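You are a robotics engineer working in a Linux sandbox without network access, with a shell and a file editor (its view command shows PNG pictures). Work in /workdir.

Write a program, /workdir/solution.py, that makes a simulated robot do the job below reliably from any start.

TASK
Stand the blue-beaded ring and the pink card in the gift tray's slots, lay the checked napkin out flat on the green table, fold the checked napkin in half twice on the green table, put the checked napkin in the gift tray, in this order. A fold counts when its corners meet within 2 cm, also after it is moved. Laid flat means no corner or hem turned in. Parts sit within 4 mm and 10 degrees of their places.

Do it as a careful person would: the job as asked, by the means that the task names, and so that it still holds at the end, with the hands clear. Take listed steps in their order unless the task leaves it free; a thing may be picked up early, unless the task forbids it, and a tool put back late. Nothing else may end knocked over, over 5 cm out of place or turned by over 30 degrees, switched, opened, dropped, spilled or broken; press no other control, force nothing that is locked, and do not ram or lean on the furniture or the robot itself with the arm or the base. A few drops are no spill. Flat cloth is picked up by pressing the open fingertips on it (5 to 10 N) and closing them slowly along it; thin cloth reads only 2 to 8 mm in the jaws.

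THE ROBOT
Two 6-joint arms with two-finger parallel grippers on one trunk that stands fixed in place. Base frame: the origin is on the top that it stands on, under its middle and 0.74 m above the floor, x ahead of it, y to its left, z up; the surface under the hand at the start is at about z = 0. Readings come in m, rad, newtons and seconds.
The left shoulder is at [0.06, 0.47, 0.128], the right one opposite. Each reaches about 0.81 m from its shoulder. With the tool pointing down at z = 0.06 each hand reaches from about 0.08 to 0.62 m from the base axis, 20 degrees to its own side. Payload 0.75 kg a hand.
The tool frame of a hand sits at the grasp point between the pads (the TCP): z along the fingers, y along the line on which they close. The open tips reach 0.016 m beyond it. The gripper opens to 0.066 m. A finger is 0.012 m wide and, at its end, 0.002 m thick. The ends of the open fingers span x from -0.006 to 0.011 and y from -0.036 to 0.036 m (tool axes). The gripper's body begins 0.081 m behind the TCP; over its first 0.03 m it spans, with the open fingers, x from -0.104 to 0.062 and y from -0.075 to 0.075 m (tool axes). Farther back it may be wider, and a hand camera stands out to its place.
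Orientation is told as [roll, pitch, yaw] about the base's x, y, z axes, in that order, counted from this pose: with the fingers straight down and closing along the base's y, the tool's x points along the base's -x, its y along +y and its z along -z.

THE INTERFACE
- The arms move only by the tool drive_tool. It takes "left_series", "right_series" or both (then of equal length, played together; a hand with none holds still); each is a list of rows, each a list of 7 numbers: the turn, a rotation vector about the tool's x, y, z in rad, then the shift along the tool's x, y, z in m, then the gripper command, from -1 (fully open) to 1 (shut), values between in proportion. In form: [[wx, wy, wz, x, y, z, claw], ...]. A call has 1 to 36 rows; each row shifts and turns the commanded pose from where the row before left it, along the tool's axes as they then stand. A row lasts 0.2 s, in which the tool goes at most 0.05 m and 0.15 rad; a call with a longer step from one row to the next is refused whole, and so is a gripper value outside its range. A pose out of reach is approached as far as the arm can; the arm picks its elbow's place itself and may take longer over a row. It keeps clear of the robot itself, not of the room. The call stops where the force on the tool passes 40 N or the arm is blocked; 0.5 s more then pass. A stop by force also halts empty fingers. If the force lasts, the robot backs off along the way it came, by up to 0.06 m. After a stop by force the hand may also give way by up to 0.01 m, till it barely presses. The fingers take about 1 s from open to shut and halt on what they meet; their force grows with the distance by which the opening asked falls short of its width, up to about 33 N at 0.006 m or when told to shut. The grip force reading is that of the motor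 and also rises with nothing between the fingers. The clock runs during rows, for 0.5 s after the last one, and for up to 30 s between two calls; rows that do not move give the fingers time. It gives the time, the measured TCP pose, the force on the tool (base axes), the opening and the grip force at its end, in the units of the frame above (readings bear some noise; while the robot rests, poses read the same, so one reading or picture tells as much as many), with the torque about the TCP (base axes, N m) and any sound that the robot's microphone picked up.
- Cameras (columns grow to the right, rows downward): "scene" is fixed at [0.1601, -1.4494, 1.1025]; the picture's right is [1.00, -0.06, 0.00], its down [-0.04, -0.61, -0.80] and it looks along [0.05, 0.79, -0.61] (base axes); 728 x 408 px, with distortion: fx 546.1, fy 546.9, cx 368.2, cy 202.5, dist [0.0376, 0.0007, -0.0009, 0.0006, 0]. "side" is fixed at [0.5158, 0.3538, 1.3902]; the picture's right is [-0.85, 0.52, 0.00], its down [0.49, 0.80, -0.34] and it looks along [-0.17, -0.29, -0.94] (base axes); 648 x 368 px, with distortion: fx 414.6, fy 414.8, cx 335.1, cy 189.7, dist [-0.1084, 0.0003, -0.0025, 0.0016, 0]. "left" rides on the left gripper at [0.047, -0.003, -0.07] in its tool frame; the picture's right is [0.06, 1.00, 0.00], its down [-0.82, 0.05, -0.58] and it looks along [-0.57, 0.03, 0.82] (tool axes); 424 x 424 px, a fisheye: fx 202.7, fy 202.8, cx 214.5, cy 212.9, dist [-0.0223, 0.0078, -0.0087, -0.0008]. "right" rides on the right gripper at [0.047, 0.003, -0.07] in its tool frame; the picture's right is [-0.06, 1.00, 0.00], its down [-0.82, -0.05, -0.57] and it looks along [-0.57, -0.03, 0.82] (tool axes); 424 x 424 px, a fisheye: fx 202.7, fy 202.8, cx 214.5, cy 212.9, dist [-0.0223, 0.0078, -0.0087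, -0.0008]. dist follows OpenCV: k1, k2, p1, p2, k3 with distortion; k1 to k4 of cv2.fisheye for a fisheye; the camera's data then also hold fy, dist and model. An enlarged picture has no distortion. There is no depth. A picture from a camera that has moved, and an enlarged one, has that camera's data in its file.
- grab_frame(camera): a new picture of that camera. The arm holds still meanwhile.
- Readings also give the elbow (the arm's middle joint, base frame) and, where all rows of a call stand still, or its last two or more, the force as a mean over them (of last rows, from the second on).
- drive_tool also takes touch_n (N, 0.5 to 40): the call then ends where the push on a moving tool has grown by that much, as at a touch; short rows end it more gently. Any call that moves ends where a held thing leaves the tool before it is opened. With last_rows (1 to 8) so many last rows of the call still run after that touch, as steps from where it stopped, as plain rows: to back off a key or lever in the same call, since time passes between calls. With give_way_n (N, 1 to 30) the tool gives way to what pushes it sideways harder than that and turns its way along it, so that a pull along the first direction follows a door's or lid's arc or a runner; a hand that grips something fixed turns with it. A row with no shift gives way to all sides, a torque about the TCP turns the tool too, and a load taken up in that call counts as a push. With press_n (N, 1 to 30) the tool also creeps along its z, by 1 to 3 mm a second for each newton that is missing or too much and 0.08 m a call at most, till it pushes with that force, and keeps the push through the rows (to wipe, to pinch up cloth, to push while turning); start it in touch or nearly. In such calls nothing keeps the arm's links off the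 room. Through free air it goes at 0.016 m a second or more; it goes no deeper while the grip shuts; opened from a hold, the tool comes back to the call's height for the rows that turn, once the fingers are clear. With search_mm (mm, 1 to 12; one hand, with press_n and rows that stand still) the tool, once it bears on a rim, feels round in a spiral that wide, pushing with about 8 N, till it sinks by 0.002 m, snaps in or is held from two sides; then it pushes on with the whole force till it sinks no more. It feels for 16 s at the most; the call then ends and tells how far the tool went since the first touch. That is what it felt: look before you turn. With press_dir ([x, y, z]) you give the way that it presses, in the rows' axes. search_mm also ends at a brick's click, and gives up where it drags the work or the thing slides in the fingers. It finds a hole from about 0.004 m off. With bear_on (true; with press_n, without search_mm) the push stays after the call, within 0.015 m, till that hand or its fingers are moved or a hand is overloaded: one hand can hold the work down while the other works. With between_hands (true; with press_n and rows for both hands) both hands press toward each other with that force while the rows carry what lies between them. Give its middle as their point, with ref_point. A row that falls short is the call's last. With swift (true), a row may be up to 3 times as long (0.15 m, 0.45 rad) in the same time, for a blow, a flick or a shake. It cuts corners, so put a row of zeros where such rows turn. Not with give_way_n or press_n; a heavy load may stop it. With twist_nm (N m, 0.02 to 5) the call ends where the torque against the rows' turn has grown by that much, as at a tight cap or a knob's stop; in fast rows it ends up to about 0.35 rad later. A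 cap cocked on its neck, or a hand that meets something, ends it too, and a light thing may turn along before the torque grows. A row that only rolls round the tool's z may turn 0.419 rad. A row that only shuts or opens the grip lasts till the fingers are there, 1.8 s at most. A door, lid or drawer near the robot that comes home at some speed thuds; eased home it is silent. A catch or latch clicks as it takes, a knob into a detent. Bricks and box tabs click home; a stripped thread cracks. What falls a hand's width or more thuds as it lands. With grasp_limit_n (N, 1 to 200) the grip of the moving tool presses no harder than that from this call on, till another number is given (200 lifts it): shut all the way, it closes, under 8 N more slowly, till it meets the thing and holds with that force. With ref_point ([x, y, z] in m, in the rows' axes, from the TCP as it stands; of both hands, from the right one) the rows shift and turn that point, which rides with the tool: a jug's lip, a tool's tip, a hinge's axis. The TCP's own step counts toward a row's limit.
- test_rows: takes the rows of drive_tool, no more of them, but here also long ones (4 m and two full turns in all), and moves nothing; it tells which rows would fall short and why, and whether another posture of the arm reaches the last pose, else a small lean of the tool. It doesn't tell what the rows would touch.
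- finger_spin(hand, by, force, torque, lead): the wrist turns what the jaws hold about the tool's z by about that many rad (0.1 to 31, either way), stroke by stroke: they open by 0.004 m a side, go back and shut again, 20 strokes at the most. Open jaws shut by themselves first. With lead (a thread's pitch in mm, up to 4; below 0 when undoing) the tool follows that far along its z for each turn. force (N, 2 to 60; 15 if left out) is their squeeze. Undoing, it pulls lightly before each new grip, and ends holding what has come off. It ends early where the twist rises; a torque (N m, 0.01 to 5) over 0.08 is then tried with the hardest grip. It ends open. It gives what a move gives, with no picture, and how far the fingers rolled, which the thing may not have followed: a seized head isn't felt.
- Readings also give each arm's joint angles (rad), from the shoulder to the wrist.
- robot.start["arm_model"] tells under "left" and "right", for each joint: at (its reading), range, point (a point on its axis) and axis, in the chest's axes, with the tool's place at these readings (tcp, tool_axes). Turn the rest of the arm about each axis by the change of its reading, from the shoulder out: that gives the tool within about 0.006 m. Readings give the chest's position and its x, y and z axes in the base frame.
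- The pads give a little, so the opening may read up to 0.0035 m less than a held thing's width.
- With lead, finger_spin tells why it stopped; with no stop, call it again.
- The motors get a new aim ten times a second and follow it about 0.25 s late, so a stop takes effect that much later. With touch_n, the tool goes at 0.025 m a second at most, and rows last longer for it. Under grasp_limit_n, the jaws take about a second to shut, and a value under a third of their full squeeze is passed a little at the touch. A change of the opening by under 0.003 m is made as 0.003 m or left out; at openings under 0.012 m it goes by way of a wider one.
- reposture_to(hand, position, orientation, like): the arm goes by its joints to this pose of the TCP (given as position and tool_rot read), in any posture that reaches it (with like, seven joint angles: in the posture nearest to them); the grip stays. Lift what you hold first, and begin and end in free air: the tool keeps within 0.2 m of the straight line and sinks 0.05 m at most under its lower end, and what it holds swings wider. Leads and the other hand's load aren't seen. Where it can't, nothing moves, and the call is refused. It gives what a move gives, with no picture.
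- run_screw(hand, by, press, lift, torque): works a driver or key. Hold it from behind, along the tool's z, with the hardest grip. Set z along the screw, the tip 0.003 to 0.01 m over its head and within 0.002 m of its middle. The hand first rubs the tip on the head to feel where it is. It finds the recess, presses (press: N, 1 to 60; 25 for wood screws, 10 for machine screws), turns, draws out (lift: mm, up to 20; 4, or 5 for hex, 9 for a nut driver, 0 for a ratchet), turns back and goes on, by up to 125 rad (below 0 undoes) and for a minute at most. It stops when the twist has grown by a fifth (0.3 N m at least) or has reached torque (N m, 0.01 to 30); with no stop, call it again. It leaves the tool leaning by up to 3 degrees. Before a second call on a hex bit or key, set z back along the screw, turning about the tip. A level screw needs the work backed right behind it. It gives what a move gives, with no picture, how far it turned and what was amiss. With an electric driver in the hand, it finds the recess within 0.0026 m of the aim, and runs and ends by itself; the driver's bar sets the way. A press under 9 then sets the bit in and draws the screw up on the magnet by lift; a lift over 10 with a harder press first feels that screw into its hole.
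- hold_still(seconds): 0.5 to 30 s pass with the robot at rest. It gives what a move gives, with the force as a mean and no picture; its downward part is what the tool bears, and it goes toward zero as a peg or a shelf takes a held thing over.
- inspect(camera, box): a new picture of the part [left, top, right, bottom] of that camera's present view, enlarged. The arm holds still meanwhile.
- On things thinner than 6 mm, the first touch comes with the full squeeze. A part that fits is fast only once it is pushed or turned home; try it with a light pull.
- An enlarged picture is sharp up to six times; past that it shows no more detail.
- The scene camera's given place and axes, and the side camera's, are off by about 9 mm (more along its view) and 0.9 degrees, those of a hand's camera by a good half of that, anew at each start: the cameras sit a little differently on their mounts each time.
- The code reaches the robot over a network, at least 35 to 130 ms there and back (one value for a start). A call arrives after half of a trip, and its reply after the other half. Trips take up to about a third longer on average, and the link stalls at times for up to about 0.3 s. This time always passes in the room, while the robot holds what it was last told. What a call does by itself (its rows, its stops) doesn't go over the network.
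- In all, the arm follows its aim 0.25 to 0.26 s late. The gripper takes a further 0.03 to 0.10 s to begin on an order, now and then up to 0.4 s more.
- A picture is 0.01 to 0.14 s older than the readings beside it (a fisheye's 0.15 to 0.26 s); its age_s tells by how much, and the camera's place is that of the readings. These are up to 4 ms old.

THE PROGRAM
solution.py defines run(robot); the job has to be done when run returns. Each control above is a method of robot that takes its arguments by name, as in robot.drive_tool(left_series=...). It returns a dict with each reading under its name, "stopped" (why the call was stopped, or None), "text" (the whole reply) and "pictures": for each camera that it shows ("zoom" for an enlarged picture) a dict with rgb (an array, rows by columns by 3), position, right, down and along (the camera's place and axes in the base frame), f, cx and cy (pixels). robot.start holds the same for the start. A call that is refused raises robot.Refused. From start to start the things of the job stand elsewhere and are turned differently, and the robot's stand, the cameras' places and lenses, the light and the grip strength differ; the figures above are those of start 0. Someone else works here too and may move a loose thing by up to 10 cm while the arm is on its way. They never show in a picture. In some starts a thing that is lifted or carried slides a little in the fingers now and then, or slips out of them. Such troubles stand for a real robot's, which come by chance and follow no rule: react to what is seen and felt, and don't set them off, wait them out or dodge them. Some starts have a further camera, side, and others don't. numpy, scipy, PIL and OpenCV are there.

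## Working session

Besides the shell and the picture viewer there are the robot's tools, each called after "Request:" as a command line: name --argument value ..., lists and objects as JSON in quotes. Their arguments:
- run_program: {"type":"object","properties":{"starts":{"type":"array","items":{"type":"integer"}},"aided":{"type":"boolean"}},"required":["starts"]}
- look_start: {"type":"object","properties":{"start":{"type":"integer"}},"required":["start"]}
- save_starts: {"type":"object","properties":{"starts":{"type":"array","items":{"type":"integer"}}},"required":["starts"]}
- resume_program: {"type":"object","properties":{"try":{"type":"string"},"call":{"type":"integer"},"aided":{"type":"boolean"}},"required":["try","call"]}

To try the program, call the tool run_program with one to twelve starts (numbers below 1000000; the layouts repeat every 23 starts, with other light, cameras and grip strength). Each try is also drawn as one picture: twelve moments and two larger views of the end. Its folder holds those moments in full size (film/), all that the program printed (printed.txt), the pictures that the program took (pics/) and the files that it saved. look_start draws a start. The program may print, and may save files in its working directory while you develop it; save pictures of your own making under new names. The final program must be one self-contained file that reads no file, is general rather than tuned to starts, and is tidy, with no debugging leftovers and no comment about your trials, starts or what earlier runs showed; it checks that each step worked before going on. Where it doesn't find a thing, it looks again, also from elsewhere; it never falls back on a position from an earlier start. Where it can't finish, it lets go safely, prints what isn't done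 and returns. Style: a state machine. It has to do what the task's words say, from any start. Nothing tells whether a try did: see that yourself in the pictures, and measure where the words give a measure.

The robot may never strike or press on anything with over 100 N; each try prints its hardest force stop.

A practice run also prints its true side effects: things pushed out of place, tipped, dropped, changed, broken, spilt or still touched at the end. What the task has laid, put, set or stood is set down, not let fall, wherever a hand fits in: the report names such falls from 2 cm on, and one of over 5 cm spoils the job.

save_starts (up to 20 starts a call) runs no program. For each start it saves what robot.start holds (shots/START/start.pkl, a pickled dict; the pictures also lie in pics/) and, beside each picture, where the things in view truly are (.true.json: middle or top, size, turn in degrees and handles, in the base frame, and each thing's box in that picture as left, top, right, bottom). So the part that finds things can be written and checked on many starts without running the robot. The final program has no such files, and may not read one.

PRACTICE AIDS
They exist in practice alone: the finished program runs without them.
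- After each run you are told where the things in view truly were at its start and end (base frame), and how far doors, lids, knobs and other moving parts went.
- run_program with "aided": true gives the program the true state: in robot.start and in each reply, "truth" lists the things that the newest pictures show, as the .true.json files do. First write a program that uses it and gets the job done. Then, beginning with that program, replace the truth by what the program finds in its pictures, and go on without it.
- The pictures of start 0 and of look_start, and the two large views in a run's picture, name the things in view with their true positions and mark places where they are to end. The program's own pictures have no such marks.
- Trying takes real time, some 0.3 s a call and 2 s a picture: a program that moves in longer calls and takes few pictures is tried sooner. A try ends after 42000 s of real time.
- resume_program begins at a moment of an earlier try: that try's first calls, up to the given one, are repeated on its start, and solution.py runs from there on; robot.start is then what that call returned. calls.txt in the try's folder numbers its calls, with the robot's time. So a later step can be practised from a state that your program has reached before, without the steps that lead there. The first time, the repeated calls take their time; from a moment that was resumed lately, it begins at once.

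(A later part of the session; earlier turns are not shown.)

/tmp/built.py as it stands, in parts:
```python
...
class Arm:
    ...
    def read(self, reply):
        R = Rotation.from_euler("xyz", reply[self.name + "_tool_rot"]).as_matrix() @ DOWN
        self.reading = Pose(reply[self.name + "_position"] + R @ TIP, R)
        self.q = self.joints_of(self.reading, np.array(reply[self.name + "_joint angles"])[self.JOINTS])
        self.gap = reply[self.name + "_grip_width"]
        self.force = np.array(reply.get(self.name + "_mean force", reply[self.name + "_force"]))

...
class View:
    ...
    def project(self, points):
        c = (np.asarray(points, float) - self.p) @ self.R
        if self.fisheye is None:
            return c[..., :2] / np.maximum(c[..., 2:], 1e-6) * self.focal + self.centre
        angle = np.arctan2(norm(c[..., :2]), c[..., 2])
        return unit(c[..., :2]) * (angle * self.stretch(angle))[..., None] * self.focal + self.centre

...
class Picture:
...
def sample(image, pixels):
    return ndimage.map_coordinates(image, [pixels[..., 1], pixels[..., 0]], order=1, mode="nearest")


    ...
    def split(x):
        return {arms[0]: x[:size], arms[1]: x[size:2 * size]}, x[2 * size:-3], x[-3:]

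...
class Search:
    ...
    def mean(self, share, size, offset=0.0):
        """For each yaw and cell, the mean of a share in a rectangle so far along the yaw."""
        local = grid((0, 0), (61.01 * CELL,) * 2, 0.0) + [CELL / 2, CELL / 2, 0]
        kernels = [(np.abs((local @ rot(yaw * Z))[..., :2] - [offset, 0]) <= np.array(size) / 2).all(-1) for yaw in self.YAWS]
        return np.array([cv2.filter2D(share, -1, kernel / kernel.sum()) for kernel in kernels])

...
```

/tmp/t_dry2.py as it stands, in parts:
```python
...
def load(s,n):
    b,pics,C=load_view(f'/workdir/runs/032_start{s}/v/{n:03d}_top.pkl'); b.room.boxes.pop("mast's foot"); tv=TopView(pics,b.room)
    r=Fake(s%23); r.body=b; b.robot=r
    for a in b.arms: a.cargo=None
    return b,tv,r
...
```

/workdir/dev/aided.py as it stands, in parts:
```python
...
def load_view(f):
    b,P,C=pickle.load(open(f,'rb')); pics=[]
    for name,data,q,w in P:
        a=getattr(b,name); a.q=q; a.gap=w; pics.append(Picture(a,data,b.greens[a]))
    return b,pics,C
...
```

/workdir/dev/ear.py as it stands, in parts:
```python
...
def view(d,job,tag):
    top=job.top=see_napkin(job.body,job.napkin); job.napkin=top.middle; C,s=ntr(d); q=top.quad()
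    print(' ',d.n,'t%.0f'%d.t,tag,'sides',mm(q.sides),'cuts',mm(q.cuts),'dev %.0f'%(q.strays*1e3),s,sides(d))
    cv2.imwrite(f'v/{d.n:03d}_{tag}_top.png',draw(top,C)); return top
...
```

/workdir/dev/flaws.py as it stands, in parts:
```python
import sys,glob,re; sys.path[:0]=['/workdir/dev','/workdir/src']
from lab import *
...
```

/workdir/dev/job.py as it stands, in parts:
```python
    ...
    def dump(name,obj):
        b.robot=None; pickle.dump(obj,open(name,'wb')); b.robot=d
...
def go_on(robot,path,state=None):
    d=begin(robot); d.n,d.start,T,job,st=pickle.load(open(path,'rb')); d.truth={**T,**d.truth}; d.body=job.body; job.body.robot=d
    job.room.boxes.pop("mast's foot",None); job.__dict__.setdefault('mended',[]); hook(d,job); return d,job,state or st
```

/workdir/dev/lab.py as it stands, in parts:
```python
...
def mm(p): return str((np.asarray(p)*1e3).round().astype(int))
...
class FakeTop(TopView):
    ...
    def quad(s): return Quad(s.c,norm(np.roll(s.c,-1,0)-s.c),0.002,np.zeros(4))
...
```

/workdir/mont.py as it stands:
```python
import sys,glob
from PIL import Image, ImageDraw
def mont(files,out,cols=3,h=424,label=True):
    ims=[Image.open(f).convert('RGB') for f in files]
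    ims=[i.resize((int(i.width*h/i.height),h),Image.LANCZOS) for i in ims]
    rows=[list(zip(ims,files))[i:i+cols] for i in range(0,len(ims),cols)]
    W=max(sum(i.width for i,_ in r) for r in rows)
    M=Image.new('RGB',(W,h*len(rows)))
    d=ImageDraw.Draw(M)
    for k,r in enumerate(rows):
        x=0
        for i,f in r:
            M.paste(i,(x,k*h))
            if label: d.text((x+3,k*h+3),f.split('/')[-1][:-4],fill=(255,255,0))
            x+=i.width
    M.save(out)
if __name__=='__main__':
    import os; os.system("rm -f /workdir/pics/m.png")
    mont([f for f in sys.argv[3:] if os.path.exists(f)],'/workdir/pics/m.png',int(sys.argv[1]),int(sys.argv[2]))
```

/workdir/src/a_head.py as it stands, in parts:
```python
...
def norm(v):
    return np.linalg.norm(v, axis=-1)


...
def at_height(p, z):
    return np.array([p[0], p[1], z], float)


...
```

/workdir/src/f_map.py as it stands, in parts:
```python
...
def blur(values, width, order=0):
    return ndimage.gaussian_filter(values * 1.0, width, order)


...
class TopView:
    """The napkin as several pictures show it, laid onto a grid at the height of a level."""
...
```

View /workdir/pics/m.png

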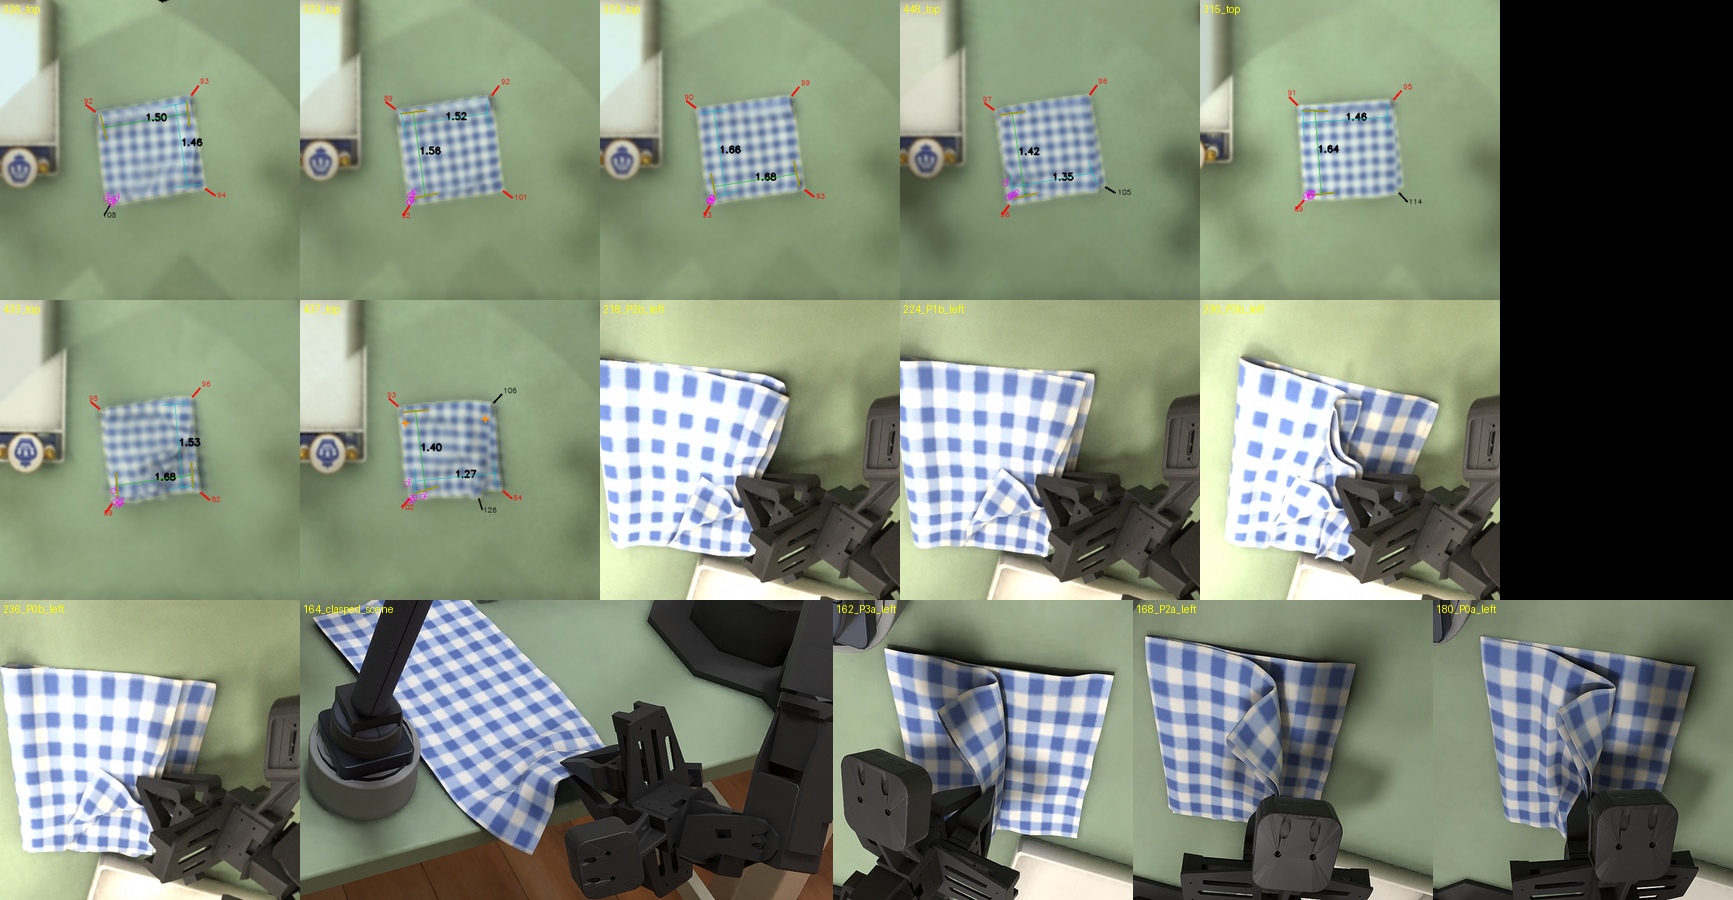

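```bash
cd /workdir; cat src/c_picture.py | sed -n 1,127p; sed -n 1,40p src/a_head.py; grep -n "^def " src/a_head.py
```

```text
from b_arm import *

# ---------------------------------------------------------------------------- pictures


class View:
    """A hand camera's lens at a pose: maps between points and pixels."""

    def __init__(self, data, pose):
        self.p, self.R = pose
        self.focal = np.array([data["f"], data.get("fy", data["f"])])
        self.centre = np.array([data["cx"], data["cy"]])
        self.fisheye = data["dist"] if data.get("model") == "fisheye" else None

    def stretch(self, angle):
        k, a = self.fisheye, np.minimum(angle * angle, 1.7)
        return 1 + a * (k[0] + a * (k[1] + a * (k[2] + a * k[3])))

    def project(self, points):
        c = (np.asarray(points, float) - self.p) @ self.R
        if self.fisheye is None:
            return c[..., :2] / np.maximum(c[..., 2:], 1e-6) * self.focal + self.centre
        angle = np.arctan2(norm(c[..., :2]), c[..., 2])
        return unit(c[..., :2]) * (angle * self.stretch(angle))[..., None] * self.focal + self.centre

    def rays(self, pixels):
        xy = (np.asarray(pixels, float) - self.centre) / self.focal
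        if self.fisheye is None:
            return unit(np.concatenate([xy, np.ones_like(xy[..., :1])], -1)) @ self.R.T
        angle = radius = norm(xy)
        for _ in range(8):
            angle = radius / self.stretch(angle)
        return np.concatenate([unit(xy) * np.sin(angle)[..., None], np.cos(angle)[..., None]], -1) @ self.R.T

    def on_level(self, pixels, z):
        """Where the pixels' rays meet the level z; far away for rays that miss it."""
        rays = self.rays(pixels)
        return self.p + rays * ((z - self.p[2]) / np.minimum(rays[..., 2], -1e-3))[..., None]


class Picture:
    """A hand camera's picture, its colours told relative to the green of the table."""

    def __init__(self, arm, data, green=None):
        self.arm, self.data, self.width = arm, data, arm.gap
        self.q = arm.joints_of(compose(camera_pose(data), inverse(arm.mount)), arm.q)
        rgb = ndimage.gaussian_filter(data["rgb"].astype(np.float32), (0.7, 0.7, 0)) + 2
        self.green = table_green(rgb) if green is None else green
        self.rgb = rgb / self.green.astype(np.float32)
        self.light = self.rgb[..., 1]
        self.red = np.log(self.rgb[..., 0] / self.light)
        self.blue = np.log(self.rgb[..., 2] / self.light)

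    def view(self, errors=None):
        return View(self.data, self.arm.camera_at(self.q, errors))

    def view_from_tool(self, errors=None):
        return View(self.data, self.arm.mount_with(self.arm.errors if errors is None else errors))

    def shows(self, pixels):
        height, width = self.light.shape
        inside = (pixels > 3).all(-1) & (pixels < [width - 4, height - 4]).all(-1)
        if self.data.get("model") == "fisheye":
            inside &= norm(pixels - [self.data["cx"], self.data["cy"]]) < 0.485 * width
        return inside


def table_green(rgb):
    rgb = rgb[::3, ::3].reshape(-1, 3)
    red, blue = np.log(rgb[:, 0] / rgb[:, 1]), np.log(rgb[:, 2] / rgb[:, 1])
    green = (rgb[:, 1] > 70) & (blue < -0.1) & (blue > -0.48) & (red > -0.25) & (red < -0.45 * blue - 0.1)
    return np.median(rgb[green if green.any() else slice(None)], axis=0)


def sample(image, pixels):
    return ndimage.map_coordinates(image, [pixels[..., 1], pixels[..., 0]], order=1, mode="nearest")


def pixels_of(mask):
    return np.argwhere(mask)[:, ::-1].astype(float)


def blobs(mask, least):
    """The connected parts of a mask with at least so many pixels, largest first."""
    labels, count = ndimage.label(mask)
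    sizes = np.bincount(labels.ravel(), minlength=count + 1)[1:]
    return [labels == i + 1 for i in np.argsort(-sizes) if sizes[i] >= least]


Outline = namedtuple("Outline", "points along outward")


def straight_outline(a, b, outward, count, trim=0.08):
    t = np.linspace(trim, 1 - trim, count)[:, None]
    return Outline(a + (b - a) * t, np.tile(unit(b - a), (count, 1)), np.tile(outward, (count, 1)))


def joined(outlines):
    return Outline(*(np.concatenate(part) for part in zip(*outlines)))


Edges = namedtuple("Edges", "pixels normals step")


def find_edges(view, outline, image, reach):
    """Next to each point of an outline, the place where the image rises most steeply outward."""
    start = view.project(outline.points)
    along = unit(view.project(outline.points + 1e-4 * outline.along) - start)
    normals = along[:, ::-1] * [-1, 1]
    normals *= np.sign(((view.project(outline.points + 1e-4 * outline.outward) - start) * normals).sum(1))[:, None]
    offsets = np.arange(-reach - 4, reach + 4.01, 0.5)
    profile = sample(image, start[:, None] + normals[:, None] * offsets[:, None])
    rise = profile[:, 6:] - profile[:, :-6]
    rows, best = np.arange(len(start))[:, None], np.argmax(rise[:, 5:-5], axis=1)[:, None] + 5
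    around = np.arange(-5, 6)
    weights = np.maximum(rise[rows, best + around] - rise[rows, best] / 2, 0)
    offset = offsets[best[:, 0] + 3] + 0.5 * (weights @ around) / np.maximum(weights.sum(1), 1e-9)
    return Edges(start + normals * offset[:, None], normals, rise[rows, best][:, 0])


def edge_misses(view, points, edges):
    return ((view.project(points) - edges.pixels) * edges.normals).sum(1)


def tempered(misses, tolerance):
    """Misses scaled down where they are far beyond a tolerance, so that strays count little in a fit."""
    return np.sign(misses) * tolerance * np.sqrt(np.log1p((misses / tolerance) ** 2))
"""Pack the gift tray: ring and card into their slots, napkin spread, folded twice and laid in.

Lengths are in metres and angles in radians, all in the base frame unless a name says otherwise.
A hand's pose has the tool's axes and lies between the fingertips.
"""
import itertools
import re
from collections import Counter, namedtuple
from contextlib import ExitStack, contextmanager

import cv2
import numpy as np
from scipy import ndimage
from scipy.optimize import least_squares
from scipy.spatial.transform import Rotation

X, Y, Z = np.eye(3)
OPEN = 0.066                                # widest opening of the jaws
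TIP = np.array([0.0035, 0.0, 0.016])        # middle of the fingertips, in the tool frame
DOWN = np.diag([-1.0, 1.0, -1.0])           # tool axes with the fingers straight down


HOOK = [lambda *a, **k: None]  # dev
LOG = lambda *a, **k: HOOK[0](*a, **k)  # dev


class Trouble(Exception):
    """A step did not work out."""


class Unseen(Trouble):
    """A thing is not in the pictures."""


class NoWay(Trouble):
    """A move was not made, for lack of reach or room."""


class Stopped(Trouble):
    """The robot ended a move early."""
52:def norm(v):
56:def unit(v):
61:def rot(w):
65:def rotvec(R):
69:def nearest_rotation(M):
74:def wrap(angle, period=2 * np.pi):
78:def heading(angle):
82:def bearing(v):
86:def at_height(p, z):
90:def attitude(yaw, lean=0.0, toward=None):
96:def yaw_of(R):
102:def compose(a, b):
107:def inverse(a):
111:def shifted(pose, by):
115:def backed(pose, by):
120:def blend(a, b, t):
124:def outside(beyond):
129:def drum_distance(centre, size, points):
134:def rectangle(centre, yaw, size, z):
```

```bash
cd /workdir; cat > /tmp/idx.py <<'E'
import glob,re,os,pickle
rows=[]
for f in sorted(glob.glob('/workdir/runs/*/out.txt')):
    r=f.split('/')[-2]
    if int(r[:3])<76: continue
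    for m in re.finditer(r'\n *(\d+) NAP area (\S+).*?open (\S+) top (\d+)( pairs (\d+) (\d+))?( worst (\d+))?',open(f).read()):
        p=os.path.dirname(f)+'/v/%03d_top.pkl'%int(m.group(1)); o=float(m.group(3))
        kind='flat' if o>=0.94 else 'half' if m.group(5) and 0.44<o<0.56 else 'quarter' if o<0.33 and int(r[:3])>=87 and (m.group(8) or 'second_fold' in open(f).read()[:m.start()][-2500:]) else None
        if kind and os.path.exists(p): rows.append((kind,'%s/%s/%s'%(r[:3],r[9:],m.group(1)),p,o,int(m.group(4)),m.group(7) or m.group(9)))
pickle.dump(rows,open('/tmp/idx.pkl','wb'))
import collections; print(collections.Counter(r[0] for r in rows))
for r in rows:
    if r[0]=='quarter': print(r[1],r[3:],end='; ')
E
python /tmp/idx.py
```

```text
Counter({'flat': 121, 'half': 76, 'quarter': 35})
087/61/326 (0.27, 25, '17'); 087/61/337 (0.26, 25, '18'); 087/61/359 (0.29, 25, '37'); 088/61/323 (0.27, 17, '14'); 088/61/334 (0.26, 18, '16'); 088/61/364 (0.27, 25, '27'); 089/61/323 (0.26, 18, '15'); 089/61/334 (0.27, 19, '16'); 089/61/351 (0.26, 18, '15'); 089/61/380 (0.26, 21, '6'); 090/70/579 (0.32, 31, None); 090/72/448 (0.27, 22, '28'); 090/72/459 (0.26, 22, '28'); 090/72/488 (0.26, 31, '21'); 090/73/315 (0.26, 18, '11'); 090/73/326 (0.26, 17, '11'); 090/73/355 (0.26, 25, '13'); 090/73/371 (0.32, 47, '39'); 090/74/433 (0.26, 41, '32'); 090/74/444 (0.26, 42, '30'); 090/74/474 (0.26, 27, '31'); 090/75/437 (0.26, 27, '43'); 090/75/452 (0.27, 20, '48'); 090/75/485 (0.24, 41, '41'); 090/75/506 (0.21, 44, None); 092/61/339 (0.27, 25, '24'); 093/61/333 (0.26, 22, '23'); 094/61/351 (0.31, 18, '55'); 095/84/164 (0.27, 20, '25'); 099/95/141 (0.26, 33, '7'); 099/95/152 (0.26, 27, '7'); 099/95/176 (0.26, 39, '18'); 099/98/224 (0.26, 36, None); 099/98/236 (0.26, 32, None); 099/98/260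 (0.26, 28, None); 
```

```bash
cd /workdir; cat > /tmp/rel.py <<'E'
import sys; sys.path[:0]=['/workdir/dev','/workdir/src']
from lab import *
def relief(top,pictures,sig=3):
    rows,cols=ndimage.find_objects(ndimage.binary_dilation(top.mask,iterations=12)*1)[0]
    points=top.points(np.moveaxis(np.mgrid[rows,cols][::-1],0,-1)); mask=top.mask[rows,cols]
    def seen(picture,shift):
        pixels=picture.view().project(points+shift)
        blue,red=sample(picture.blue,pixels),sample(picture.red,pixels)
        share=np.clip((red+0.5*blue)/0.195,0,1)*(blue>red); pattern=blue-red
        return share*((pattern-pattern[mask].mean())/pattern[mask].std()+2)
    a,b=pictures
    first=seen(a,0*Z); steps=np.arange(-0.008,0.0081,0.002)
    cost=lambda s:np.abs(first-seen(b,at_height(s,0)))[mask].mean()
    s=min(itertools.product(steps,steps),key=cost); s=at_height(min(itertools.product(s[0]+steps[2:-2]/3,s[1]+steps[2:-2]/3),key=cost),0)
    levels=np.arange(-0.004,0.023,0.002)
    costs=np.array([blur((seen(a,z*Z)-seen(b,z*Z+s))**2,sig) for z in levels])
    H=levels[costs.argmin(0)]; 
    return H,costs.min(0),mask,points,s,first
def one(row):
    kind,name,f,o,tz,w=row
    try:
        b,pics,C=load_view(f); b.room.boxes.pop("mast's foot",None)
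        if len(pics)<2: return name,None
        top=TopView(pics,b.room,{'flat':0.002,'half':0.004,'quarter':0.008}[kind]); t=time.process_time(); H,c,mask,P,s,first=relief(top,pics); t=time.process_time()-t
        im=np.hstack([cv2.applyColorMap(np.clip((H+0.004)/0.026*255,0,255).astype(np.uint8),cv2.COLORMAP_JET)*mask[...,None],np.clip(top.rgb[tuple(ndimage.find_objects(ndimage.binary_dilation(top.mask,iterations=12)*1)[0])]*[140,160,125],0,255).astype(np.uint8)[...,::-1]]).astype(np.uint8)
        im=cv2.resize(im,None,fx=2,fy=2); cv2.putText(im,'%s top %d w %s'%(name,tz,w),(2,14),0,0.5,(255,255,255),1)
        os.makedirs('/tmp/rl',exist_ok=True); cv2.imwrite('/tmp/rl/%s_%s.png'%(kind,name.replace('/','_')),im)
        q=top.quad().corners; hs=[np.percentile(H[mask&(norm((P-p)[...,:2])<0.025)],80) if (mask&(norm((P-p)[...,:2])<0.025)).any() else -1 for p in q]
        zs=[C[norm((C-p)[:,:2])<0.04,2].max(initial=0) for p in q]
        return name,'top %2d w %s | max %2.0f p97 %2.0f cost %.2f s %s corners est %s true %s t%.1f'%(tz,w,H[mask].max()*1e3,np.percentile(H[mask],97)*1e3,c[mask].max(),mm(s[:2]),mm(hs),mm(zs),t)
    except Exception as e: return name,repr(e)
if __name__=='__main__':
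    from multiprocessing import Pool
    rows=[r for r in pickle.load(open('/tmp/idx.pkl','rb')) if r[0]==sys.argv[1] and int(r[1][:3])>=int(sys.argv[2])]
    with Pool(2) as p:
        for n,s in p.map(one,rows): print(n,s)
E
time python /tmp/rel.py quarter 0; python mont.py 5 200 /tmp/rl/quarter_*
```

```text
087/61/326 top 25 w 17 | max 22 p97 18 cost 1.05 s [ 5 -5] corners est [ 6 10  0 -4] true [0 0 6 0] t0.5
087/61/337 top 25 w 18 | max 22 p97 22 cost 2.45 s [ 3 -5] corners est [-2  4 12  2] true [0 0 0 6] t0.3
087/61/359 top 25 w 37 | max 22 p97 20 cost 1.36 s [6 4] corners est [12 12 22 14] true [ 0  0 14  0] t0.5
088/61/323 top 17 w 14 | max 22 p97 12 cost 1.49 s [ 4 -7] corners est [10 10  2  0] true [0 0 8 0] t0.3
088/61/334 top 18 w 16 | max 22 p97 22 cost 1.39 s [ 2 -5] corners est [10 12 20  0] true [0 0 9 0] t0.3
088/61/364 top 25 w 27 | max 22 p97 12 cost 1.03 s [ 6 -1] corners est [ 0 14 22  4] true [ 0  0  0 14] t0.5
089/61/323 top 18 w 15 | max 22 p97 10 cost 1.03 s [ 3 -7] corners est [ 8  2 12  8] true [ 0  0 18  0] t0.3
089/61/334 top 19 w 16 | max 22 p97 22 cost 1.43 s [ 2 -5] corners est [ 6  6  4 12] true [ 0  0  0 19] t0.3
089/61/351 top 18 w 15 | max 22 p97  8 cost 1.65 s [ 5 -7] corners est [ 0  2  4 12] true [ 0  0  0 18] t0.4
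089/61/380 top 21 w 6 | max 22 p97 16 cost 2.21 s [ 6 -1] corners est [ 0 10 22  6] true [ 0  0  0 14] t0.3
090/70/579 top 31 w None | max 22 p97 22 cost 2.12 s [ 2 -5] corners est [   18 -1000    16     6] true [ 0  0 28  0] t0.4
090/72/448 top 22 w 28 | max 22 p97 20 cost 1.73 s [ 1 -7] corners est [8 2 2 6] true [0 0 9 0] t0.4
090/72/459 top 22 w 28 | max 22 p97 22 cost 1.68 s [ 3 -6] corners est [6 4 4 2] true [0 0 0 9] t0.4
090/72/488 top 31 w 21 | max 22 p97 16 cost 2.49 s [1 0] corners est [ 3 12 22  0] true [ 0  0  0 12] t0.3
090/73/315 top 18 w 11 | max 22 p97 20 cost 1.12 s [ 0 -7] corners est [12  8  0 -2] true [0 0 6 0] t0.4
090/73/326 top 17 w 11 | max 22 p97 22 cost 0.41 s [ 3 -3] corners est [ 0 10  6  0] true [0 0 0 6] t0.3
090/73/355 top 25 w 13 | max 22 p97 10 cost 2.51 s [2 1] corners est [ 0 10 22  2] true [ 0  0  0 12] t0.3
090/73/371 top 47 w 39 | max 22 p97 22 cost 5.83 s [3 9] corners est [-1000 -1000    22     2] true [0 0 0 0] t0.9
090/74/433 top 41 w 32 | max 22 p97 22 cost 2.09 s [3 3] corners est [ 2 10 20 20] true [ 0  0 22  0] t0.3
090/74/444 top 42 w 30 | max 22 p97 22 cost 1.87 s [ 3 -1] corners est [6 4 6 8] true [ 0  0  0 20] t0.3
090/74/474 top 27 w 31 | max 22 p97 20 cost 3.25 s [3 5] corners est [ 4  4 22  0] true [ 0  0  0 18] t0.3
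090/75/437 top 27 w 43 | max 22 p97 22 cost 1.46 s [ 2 -5] corners est [14  4 22  8] true [ 0  0 27  0] t0.5
090/75/452 top 20 w 48 | max 22 p97 20 cost 2.31 s [ 1 -2] corners est [    6 -1000    22     0] true [0 1 0 0] t0.4
090/75/485 top 41 w 41 | max 22 p97 22 cost 2.89 s [ 2 -7] corners est [    2 -1000    22    12] true [3 0 0 0] t0.4
090/75/506 top 44 w None | max 22 p97 22 cost 6.84 s [5 8] corners est [   -2 -1000 -1000 -1000] true [1 0 0 6] t0.4
092/61/339 top 25 w 24 | max 22 p97 20 cost 1.00 s [ 3 -3] corners est [    6    14     2 -1000] true [0 0 4 0] t0.5
093/61/333 top 22 w 23 | max 22 p97 10 cost 1.18 s [ 5 -6] corners est [6 4 4 0] true [0 0 9 0] t0.5
094/61/351 top 18 w 55 | max 14 p97 12 cost 0.87 s [ 4 -7] corners est [ 8 12  2 -2] true [0 0 6 0] t0.4
095/84/164 top 20 w 25 | max 12 p97 10 cost 0.92 s [ 2 -7] corners est [ 4  4  4 10] true [ 0  0 12  0] t0.4
099/95/141 top 33 w 7 | max 22 p97 22 cost 2.66 s [ 3 -4] corners est [10  6  0  0] true [0 0 6 0] t0.4
099/95/152 top 27 w 7 | max 22 p97 20 cost 3.86 s [ 3 -3] corners est [ 8  4  0 -2] true [0 0 6 0] t0.5
099/95/176 top 39 w 18 | max 22 p97 22 cost 2.17 s [2 1] corners est [-2  8 22  0] true [ 0  0  0 13] t0.4
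099/98/224 top 36 w None | max 22 p97 20 cost 2.25 s [ 1 -4] corners est [ 2  4 -4  2] true [0 0 5 0] t0.3
099/98/236 top 32 w None | max 22 p97 22 cost 1.56 s [ 3 -3] corners est [ 2  2 22 -2] true [0 0 0 5] t0.3
099/98/260 top 28 w None | max 22 p97 22 cost 2.73 s [5 1] corners est [ 0 10 22  0] true [ 0  0  0 10] t0.3
real	0m53.336s
user	1m35.780s
sys	0m1.821s
```

View /workdir/pics/m.png

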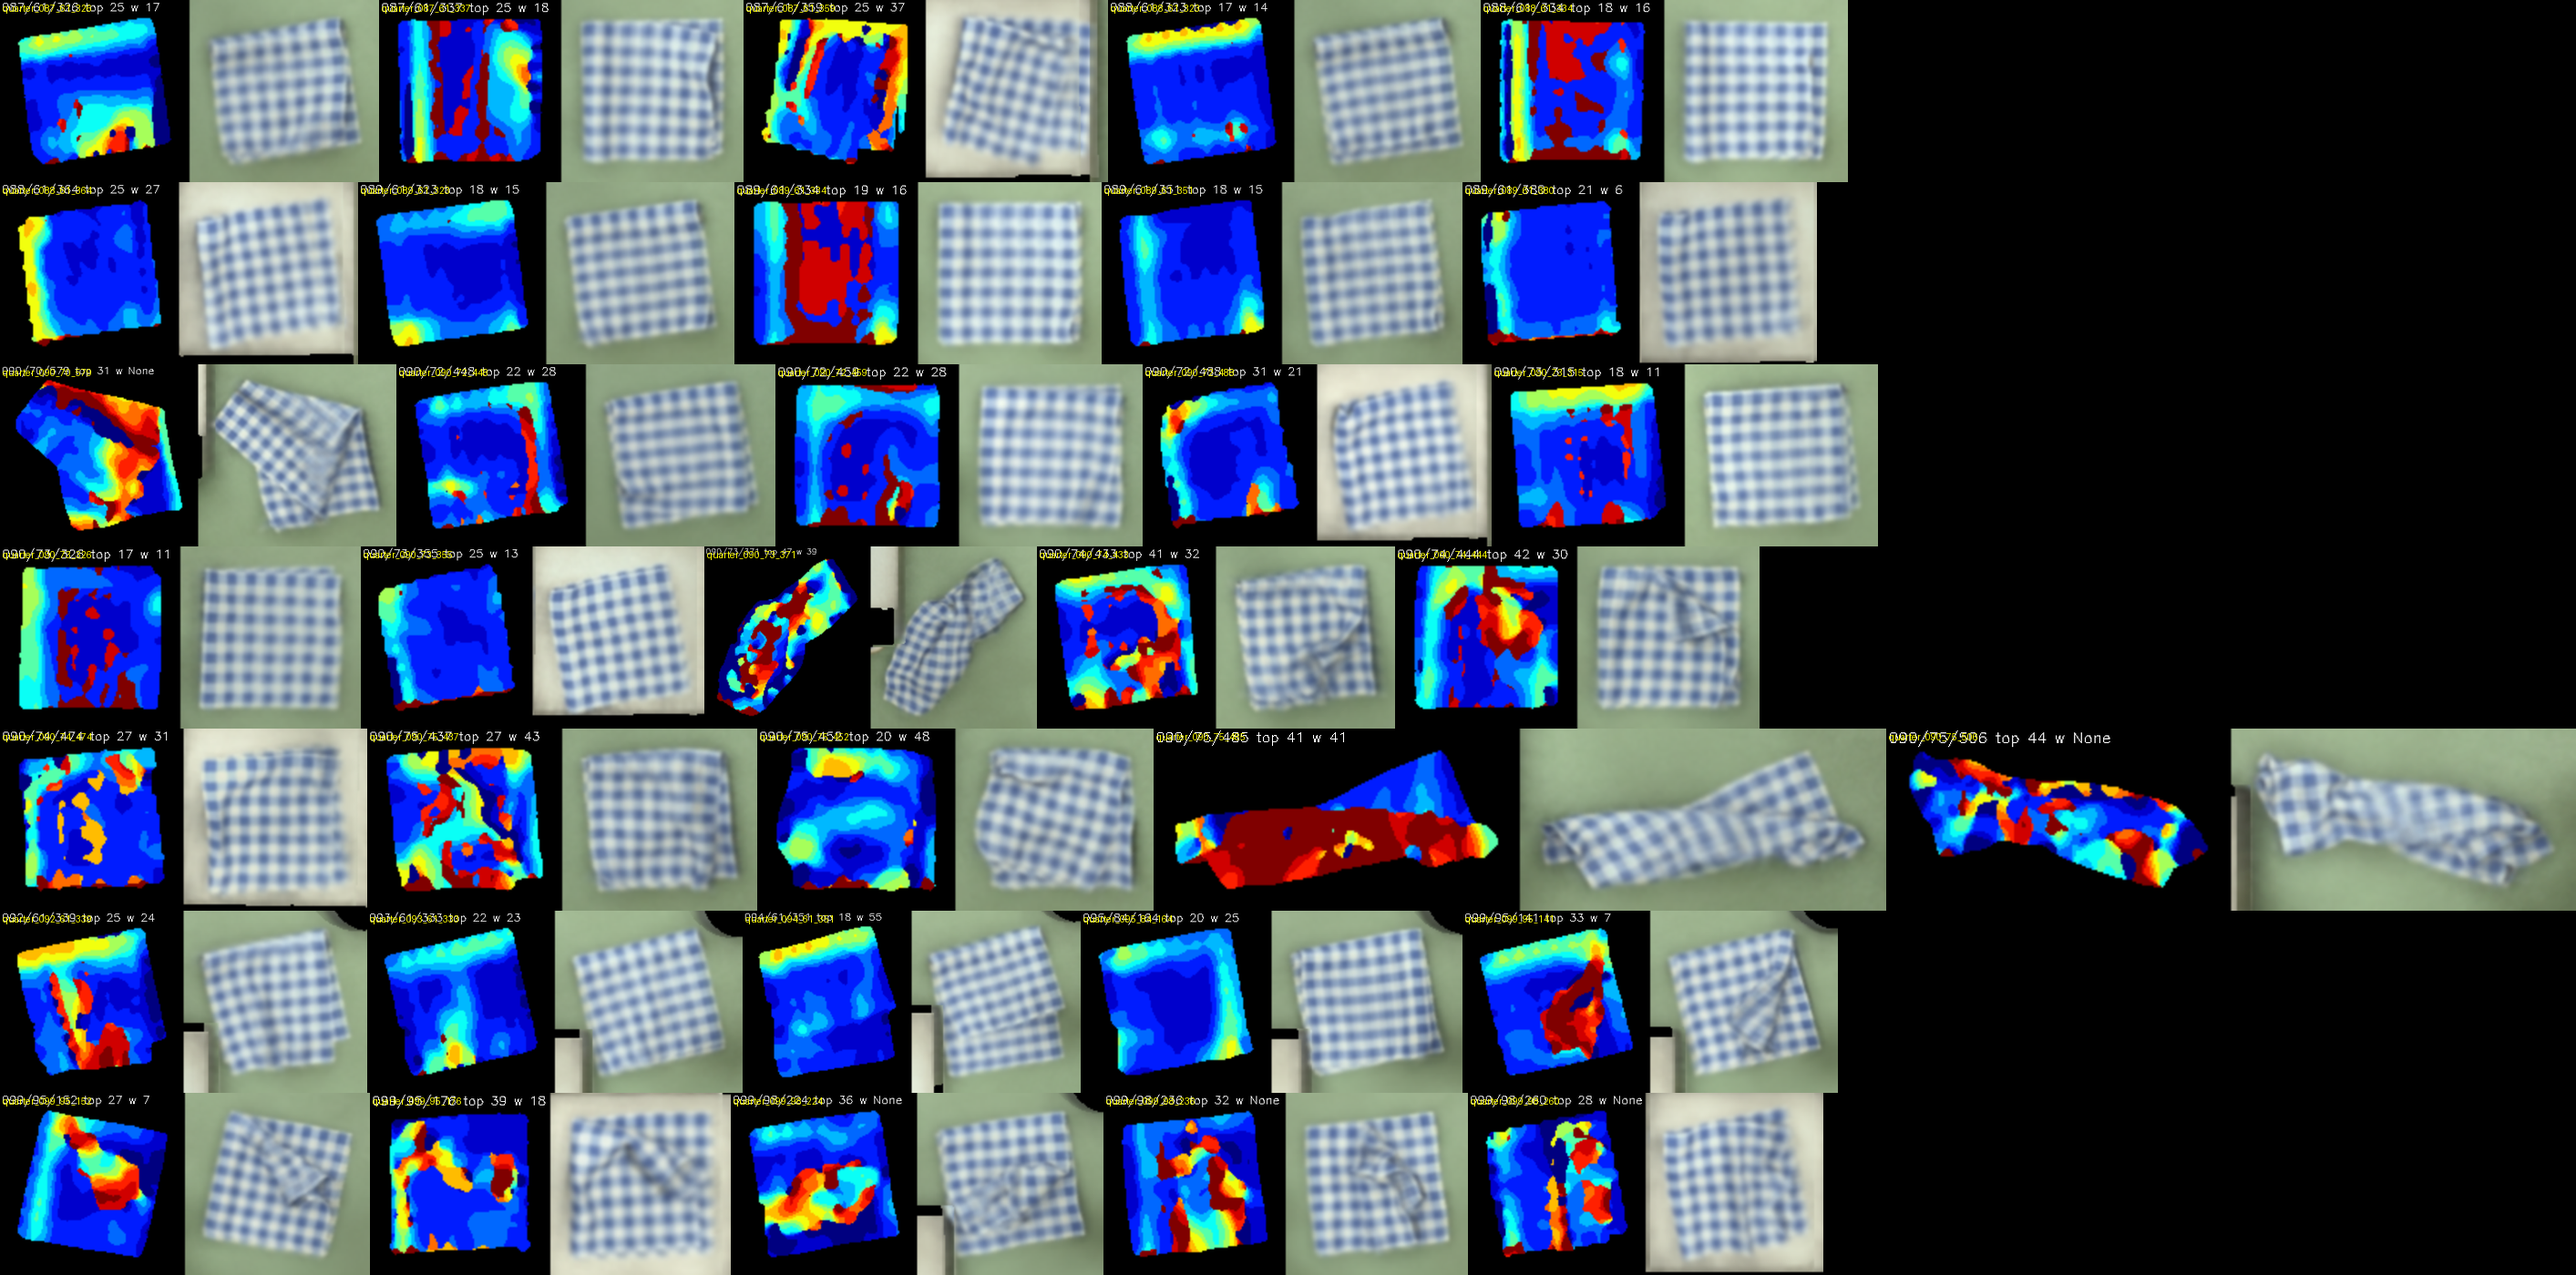

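```bash
cd /workdir; ls runs/099_start95/v runs/099_start98/v | grep -E 'miss|turned|left' | tr '\n' ' '; python mont.py 4 400 runs/099_start95/v/*turned*.png runs/099_start95/v/*_left_scene.png runs/099_start98/v/*turned*.png runs/099_start98/v/*_left_scene.png runs/092_start61/v/*turned*.png runs/093_start61/v/*turned*.png runs/095_start84/v/*turned*.png runs/090_start74/v/*turned*.png; cat runs/099_start95/calls.txt | sed -n '120,130p' | cut -c1-120; grep -E 'second_fold|to_edge' runs/099_start95/out.txt runs/103_start79/out.txt runs/099_start98/out.txt
```

```text
133_miss.png 134_turned_scene.png 137_left_scene.png 138_miss.png 109_stroked_left.png 131_shut_left.png 133_landed_left.png 137_stroked_left.png 158_stroked_left.png 208_miss.png 210_miss.png 212_miss.png 214_turned_scene.png 217_left_scene.png 218_miss.png 120 243.3 s drive_tool
121 246.2 s drive_tool
122 246.3 s grab_frame
123 246.4 s grab_frame
124 253.5 s drive_tool
125 253.6 s grab_frame
126 256.7 s drive_tool
127 258.7 s drive_tool
128 260.5 s drive_tool
129 263.0 s drive_tool
130 264.3 s drive_tool
runs/099_start95/out.txt:[real 823] 113 t225 == to_edge
runs/099_start95/out.txt:[real 883] 120 t243 == second_fold
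runs/103_start79/out.txt:[real 1506] 145 t320 == to_edge
runs/103_start79/out.txt:[real 1642] 153 t339 == second_fold
runs/099_start98/out.txt:[real 1414] 188 t372 == to_edge
runs/099_start98/out.txt:[real 1468] 195 t391 == second_fold
```

View /workdir/pics/m.png

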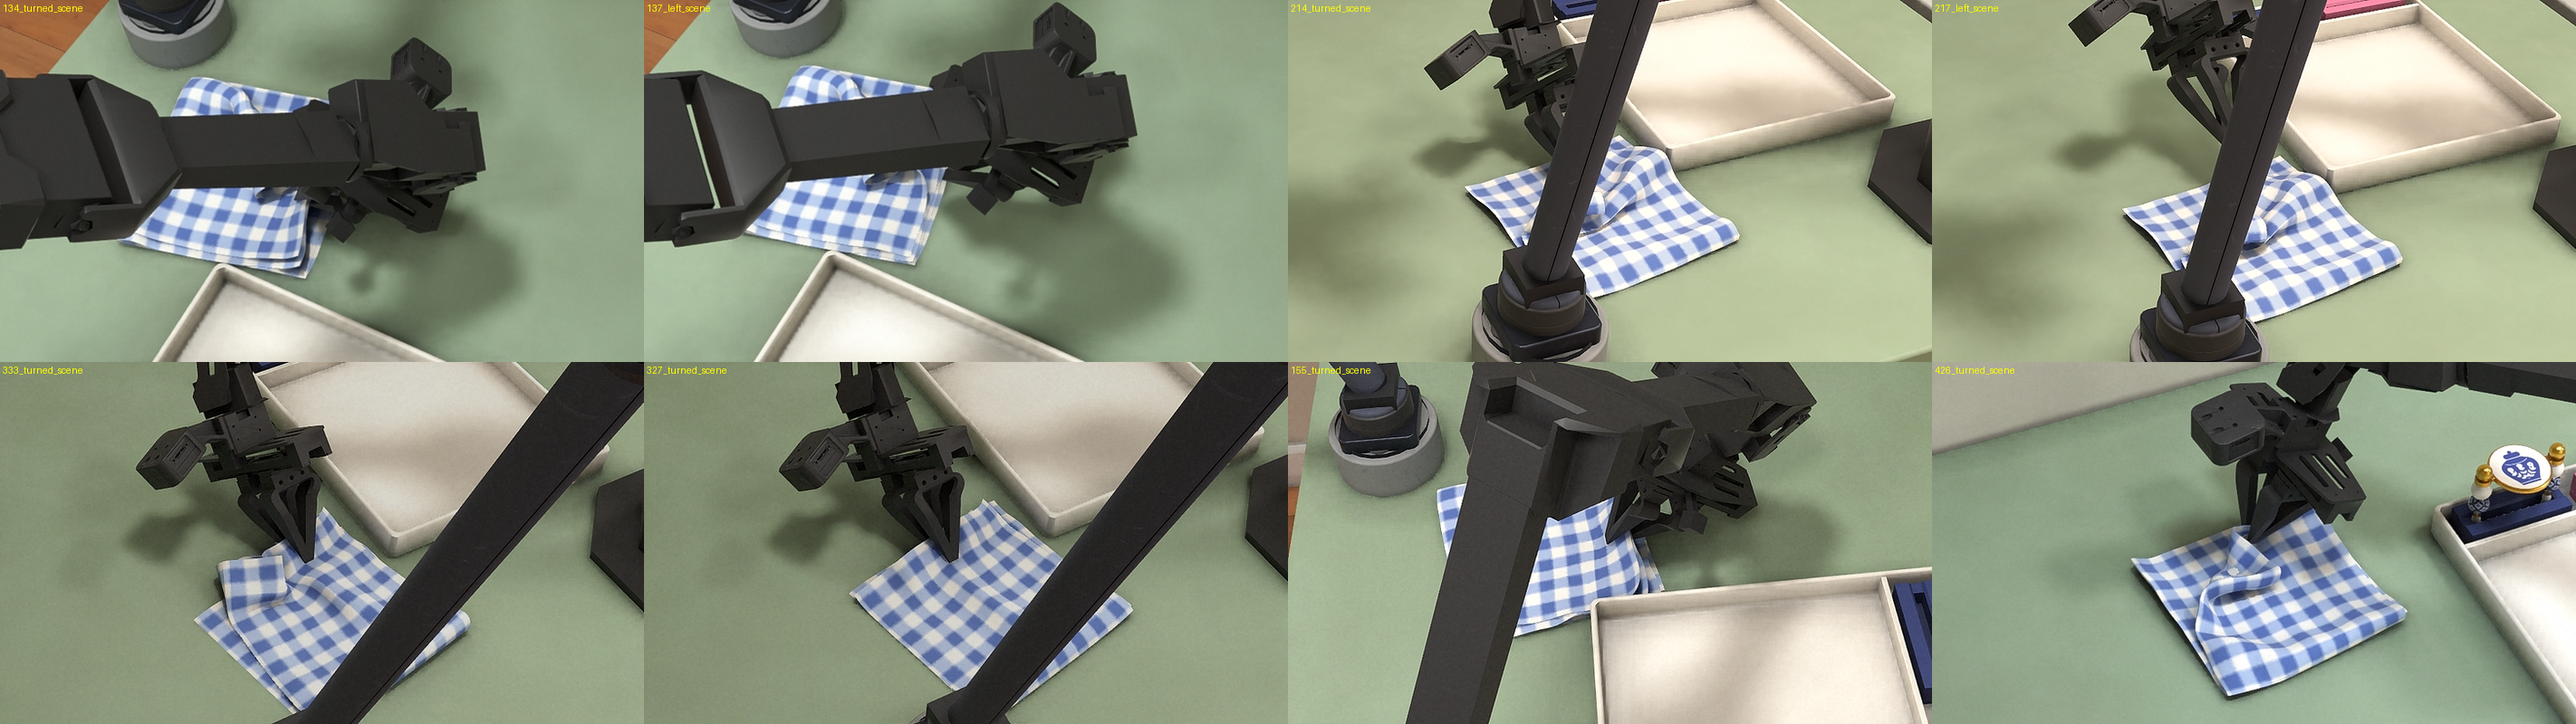

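```bash
cd /workdir; grep -n "def bear_down" -A22 src/e_body.py; grep -n "def attitude" -A6 src/a_head.py; grep -n "def settle" -A16 src/e_body.py; grep -n "def ranked" -A16 src/e_body.py; grep -n "def follow" -A12 src/e_body.py
```

```text
210:    def bear_down(self, arms, force):
211-        """From just above, lower the fingertips till they sink no more, and press with this force."""
212-        for arm in arms:
213-            arm.push = -force * Z
214-        for _ in range(10):
215-            heights = {arm: arm.pose.p[2] for arm in arms}
216-            self.play({arm: [(arm.goal, arm.width)] * 2 for arm in arms}, free=False)
217-            arms = [arm for arm in arms if heights[arm] - arm.pose.p[2] > 0.0008]
218-            if not arms:
219-                return
220-            for arm in arms:
221-                sunk = shifted(arm.chain(arm.goal)[0], (arm.pose.p[2] - heights[arm]) * Z)
222-                arm.goal = arm.invert(sunk, arm.goal)[0]
223-        raise Trouble("the fingertips found nothing to bear on")
224-
225-    def grip(self, widths, pace=None, **options):
226-        """Set the openings; with a pace, by about so much in each row."""
227-        count = 1 if pace is None else max(1, int(max(abs(w - arm.width) for arm, w in widths.items()) / pace))
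228-        self.play({arm: [(arm.goal + 0.0003 * ((count - 1 - i) % 2), arm.width + (w - arm.width) * (i + 1) / count)
229-                         for i in range(count)] for arm, w in widths.items()}, free=False, **options)
230-
231-    def look(self, arm):
232-        data = self.robot.grab_frame(camera=arm.name)["pictures"][arm.name]
90:def attitude(yaw, lean=0.0, toward=None):
91-    """Tool axes turned by yaw about the vertical, the fingers leaning toward a bearing."""
92-    toward = yaw if toward is None else toward
93-    return rot(lean * heading(toward - np.pi / 2)) @ rot(yaw * Z) @ DOWN
94-
95-
96-def yaw_of(R):
203:    def settle(self, poses, tolerance=0.001, tries=3, skip=()):
204-        """Move in free air, and correct till the fingertips are within a tolerance."""
205-        for _ in range(tries):
206-            poses = {arm: pose for arm, pose in poses.items() if norm(arm.pose.p - pose.p) > tolerance}
207-            if poses:
208-                self.move(poses, rest=1, skip=skip)
209-
210-    def bear_down(self, arms, force):
211-        """From just above, lower the fingertips till they sink no more, and press with this force."""
212-        for arm in arms:
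213-            arm.push = -force * Z
214-        for _ in range(10):
215-            heights = {arm: arm.pose.p[2] for arm in arms}
216-            self.play({arm: [(arm.goal, arm.width)] * 2 for arm in arms}, free=False)
217-            arms = [arm for arm in arms if heights[arm] - arm.pose.p[2] > 0.0008]
218-            if not arms:
219-                return
88:    def ranked(self, arm, poses, costs=None, skip=()):
89-        """Those poses that the arm has reach and room for, with their cost and joint angles, easiest first."""
90-        choices = []
91-        for pose, cost in zip(poses, np.zeros(len(poses)) if costs is None else costs):
92-            q = arm.solve(pose)
93-            room = -1 if q is None else self.room.clearance(arm.balls(q), skip=skip)
94-            if room > 0.003:
95-                cost += (np.exp(-room / 0.015) + np.exp(-arm.margin(q) / 0.15) + 0.5 * (1 + pose.R[2, 2])
96-                         + 0.05 * norm(q - arm.goal) + 0.03 * q[5] ** 2)
97-                choices.append(Choice(cost, pose, q))
98-        return sorted(choices, key=lambda choice: choice.cost)
99-
100-    def play(self, tracks, free=True, **options):
101-        """Run tracks, each a list of joint angles and openings; a short one waits at its end."""
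102-        series, marks, length = {arm: [] for arm in tracks}, [], max(len(track) for track in tracks.values())
103-        for i in range(length):
104-            steps = {arm: (arm.command, *arm.order(*track[min(i, len(track) - 1)])) for arm, track in tracks.items()}
147:    def follow(self, paths, step=ROW_SHIFT, skip=(), **options):
148-        self.run(self.plan(paths, {arm: arm.goal for arm in paths}, step, skip), **options)
149-
150-    def move(self, poses, **options):
151-        self.follow({arm: [pose] for arm, pose in poses.items()}, **options)
152-
153-    def swing(self, stops):
154-        """Joint angles, row by row, that pass through these postures with each joint at an even pace."""
155-        rows = []
156-        for a, b in zip(stops, stops[1:]):
157-            ways = [[arm.pose_at(q) for q in np.linspace(a[arm], b[arm], 7)] for arm in a]
158-            pace = max(max(norm(v.p - u.p) / ROW_SHIFT, norm(rotvec(v.R @ u.R.T)) / ROW_TURN)
159-                       for way in ways for u, v in zip(way, way[1:]))
```

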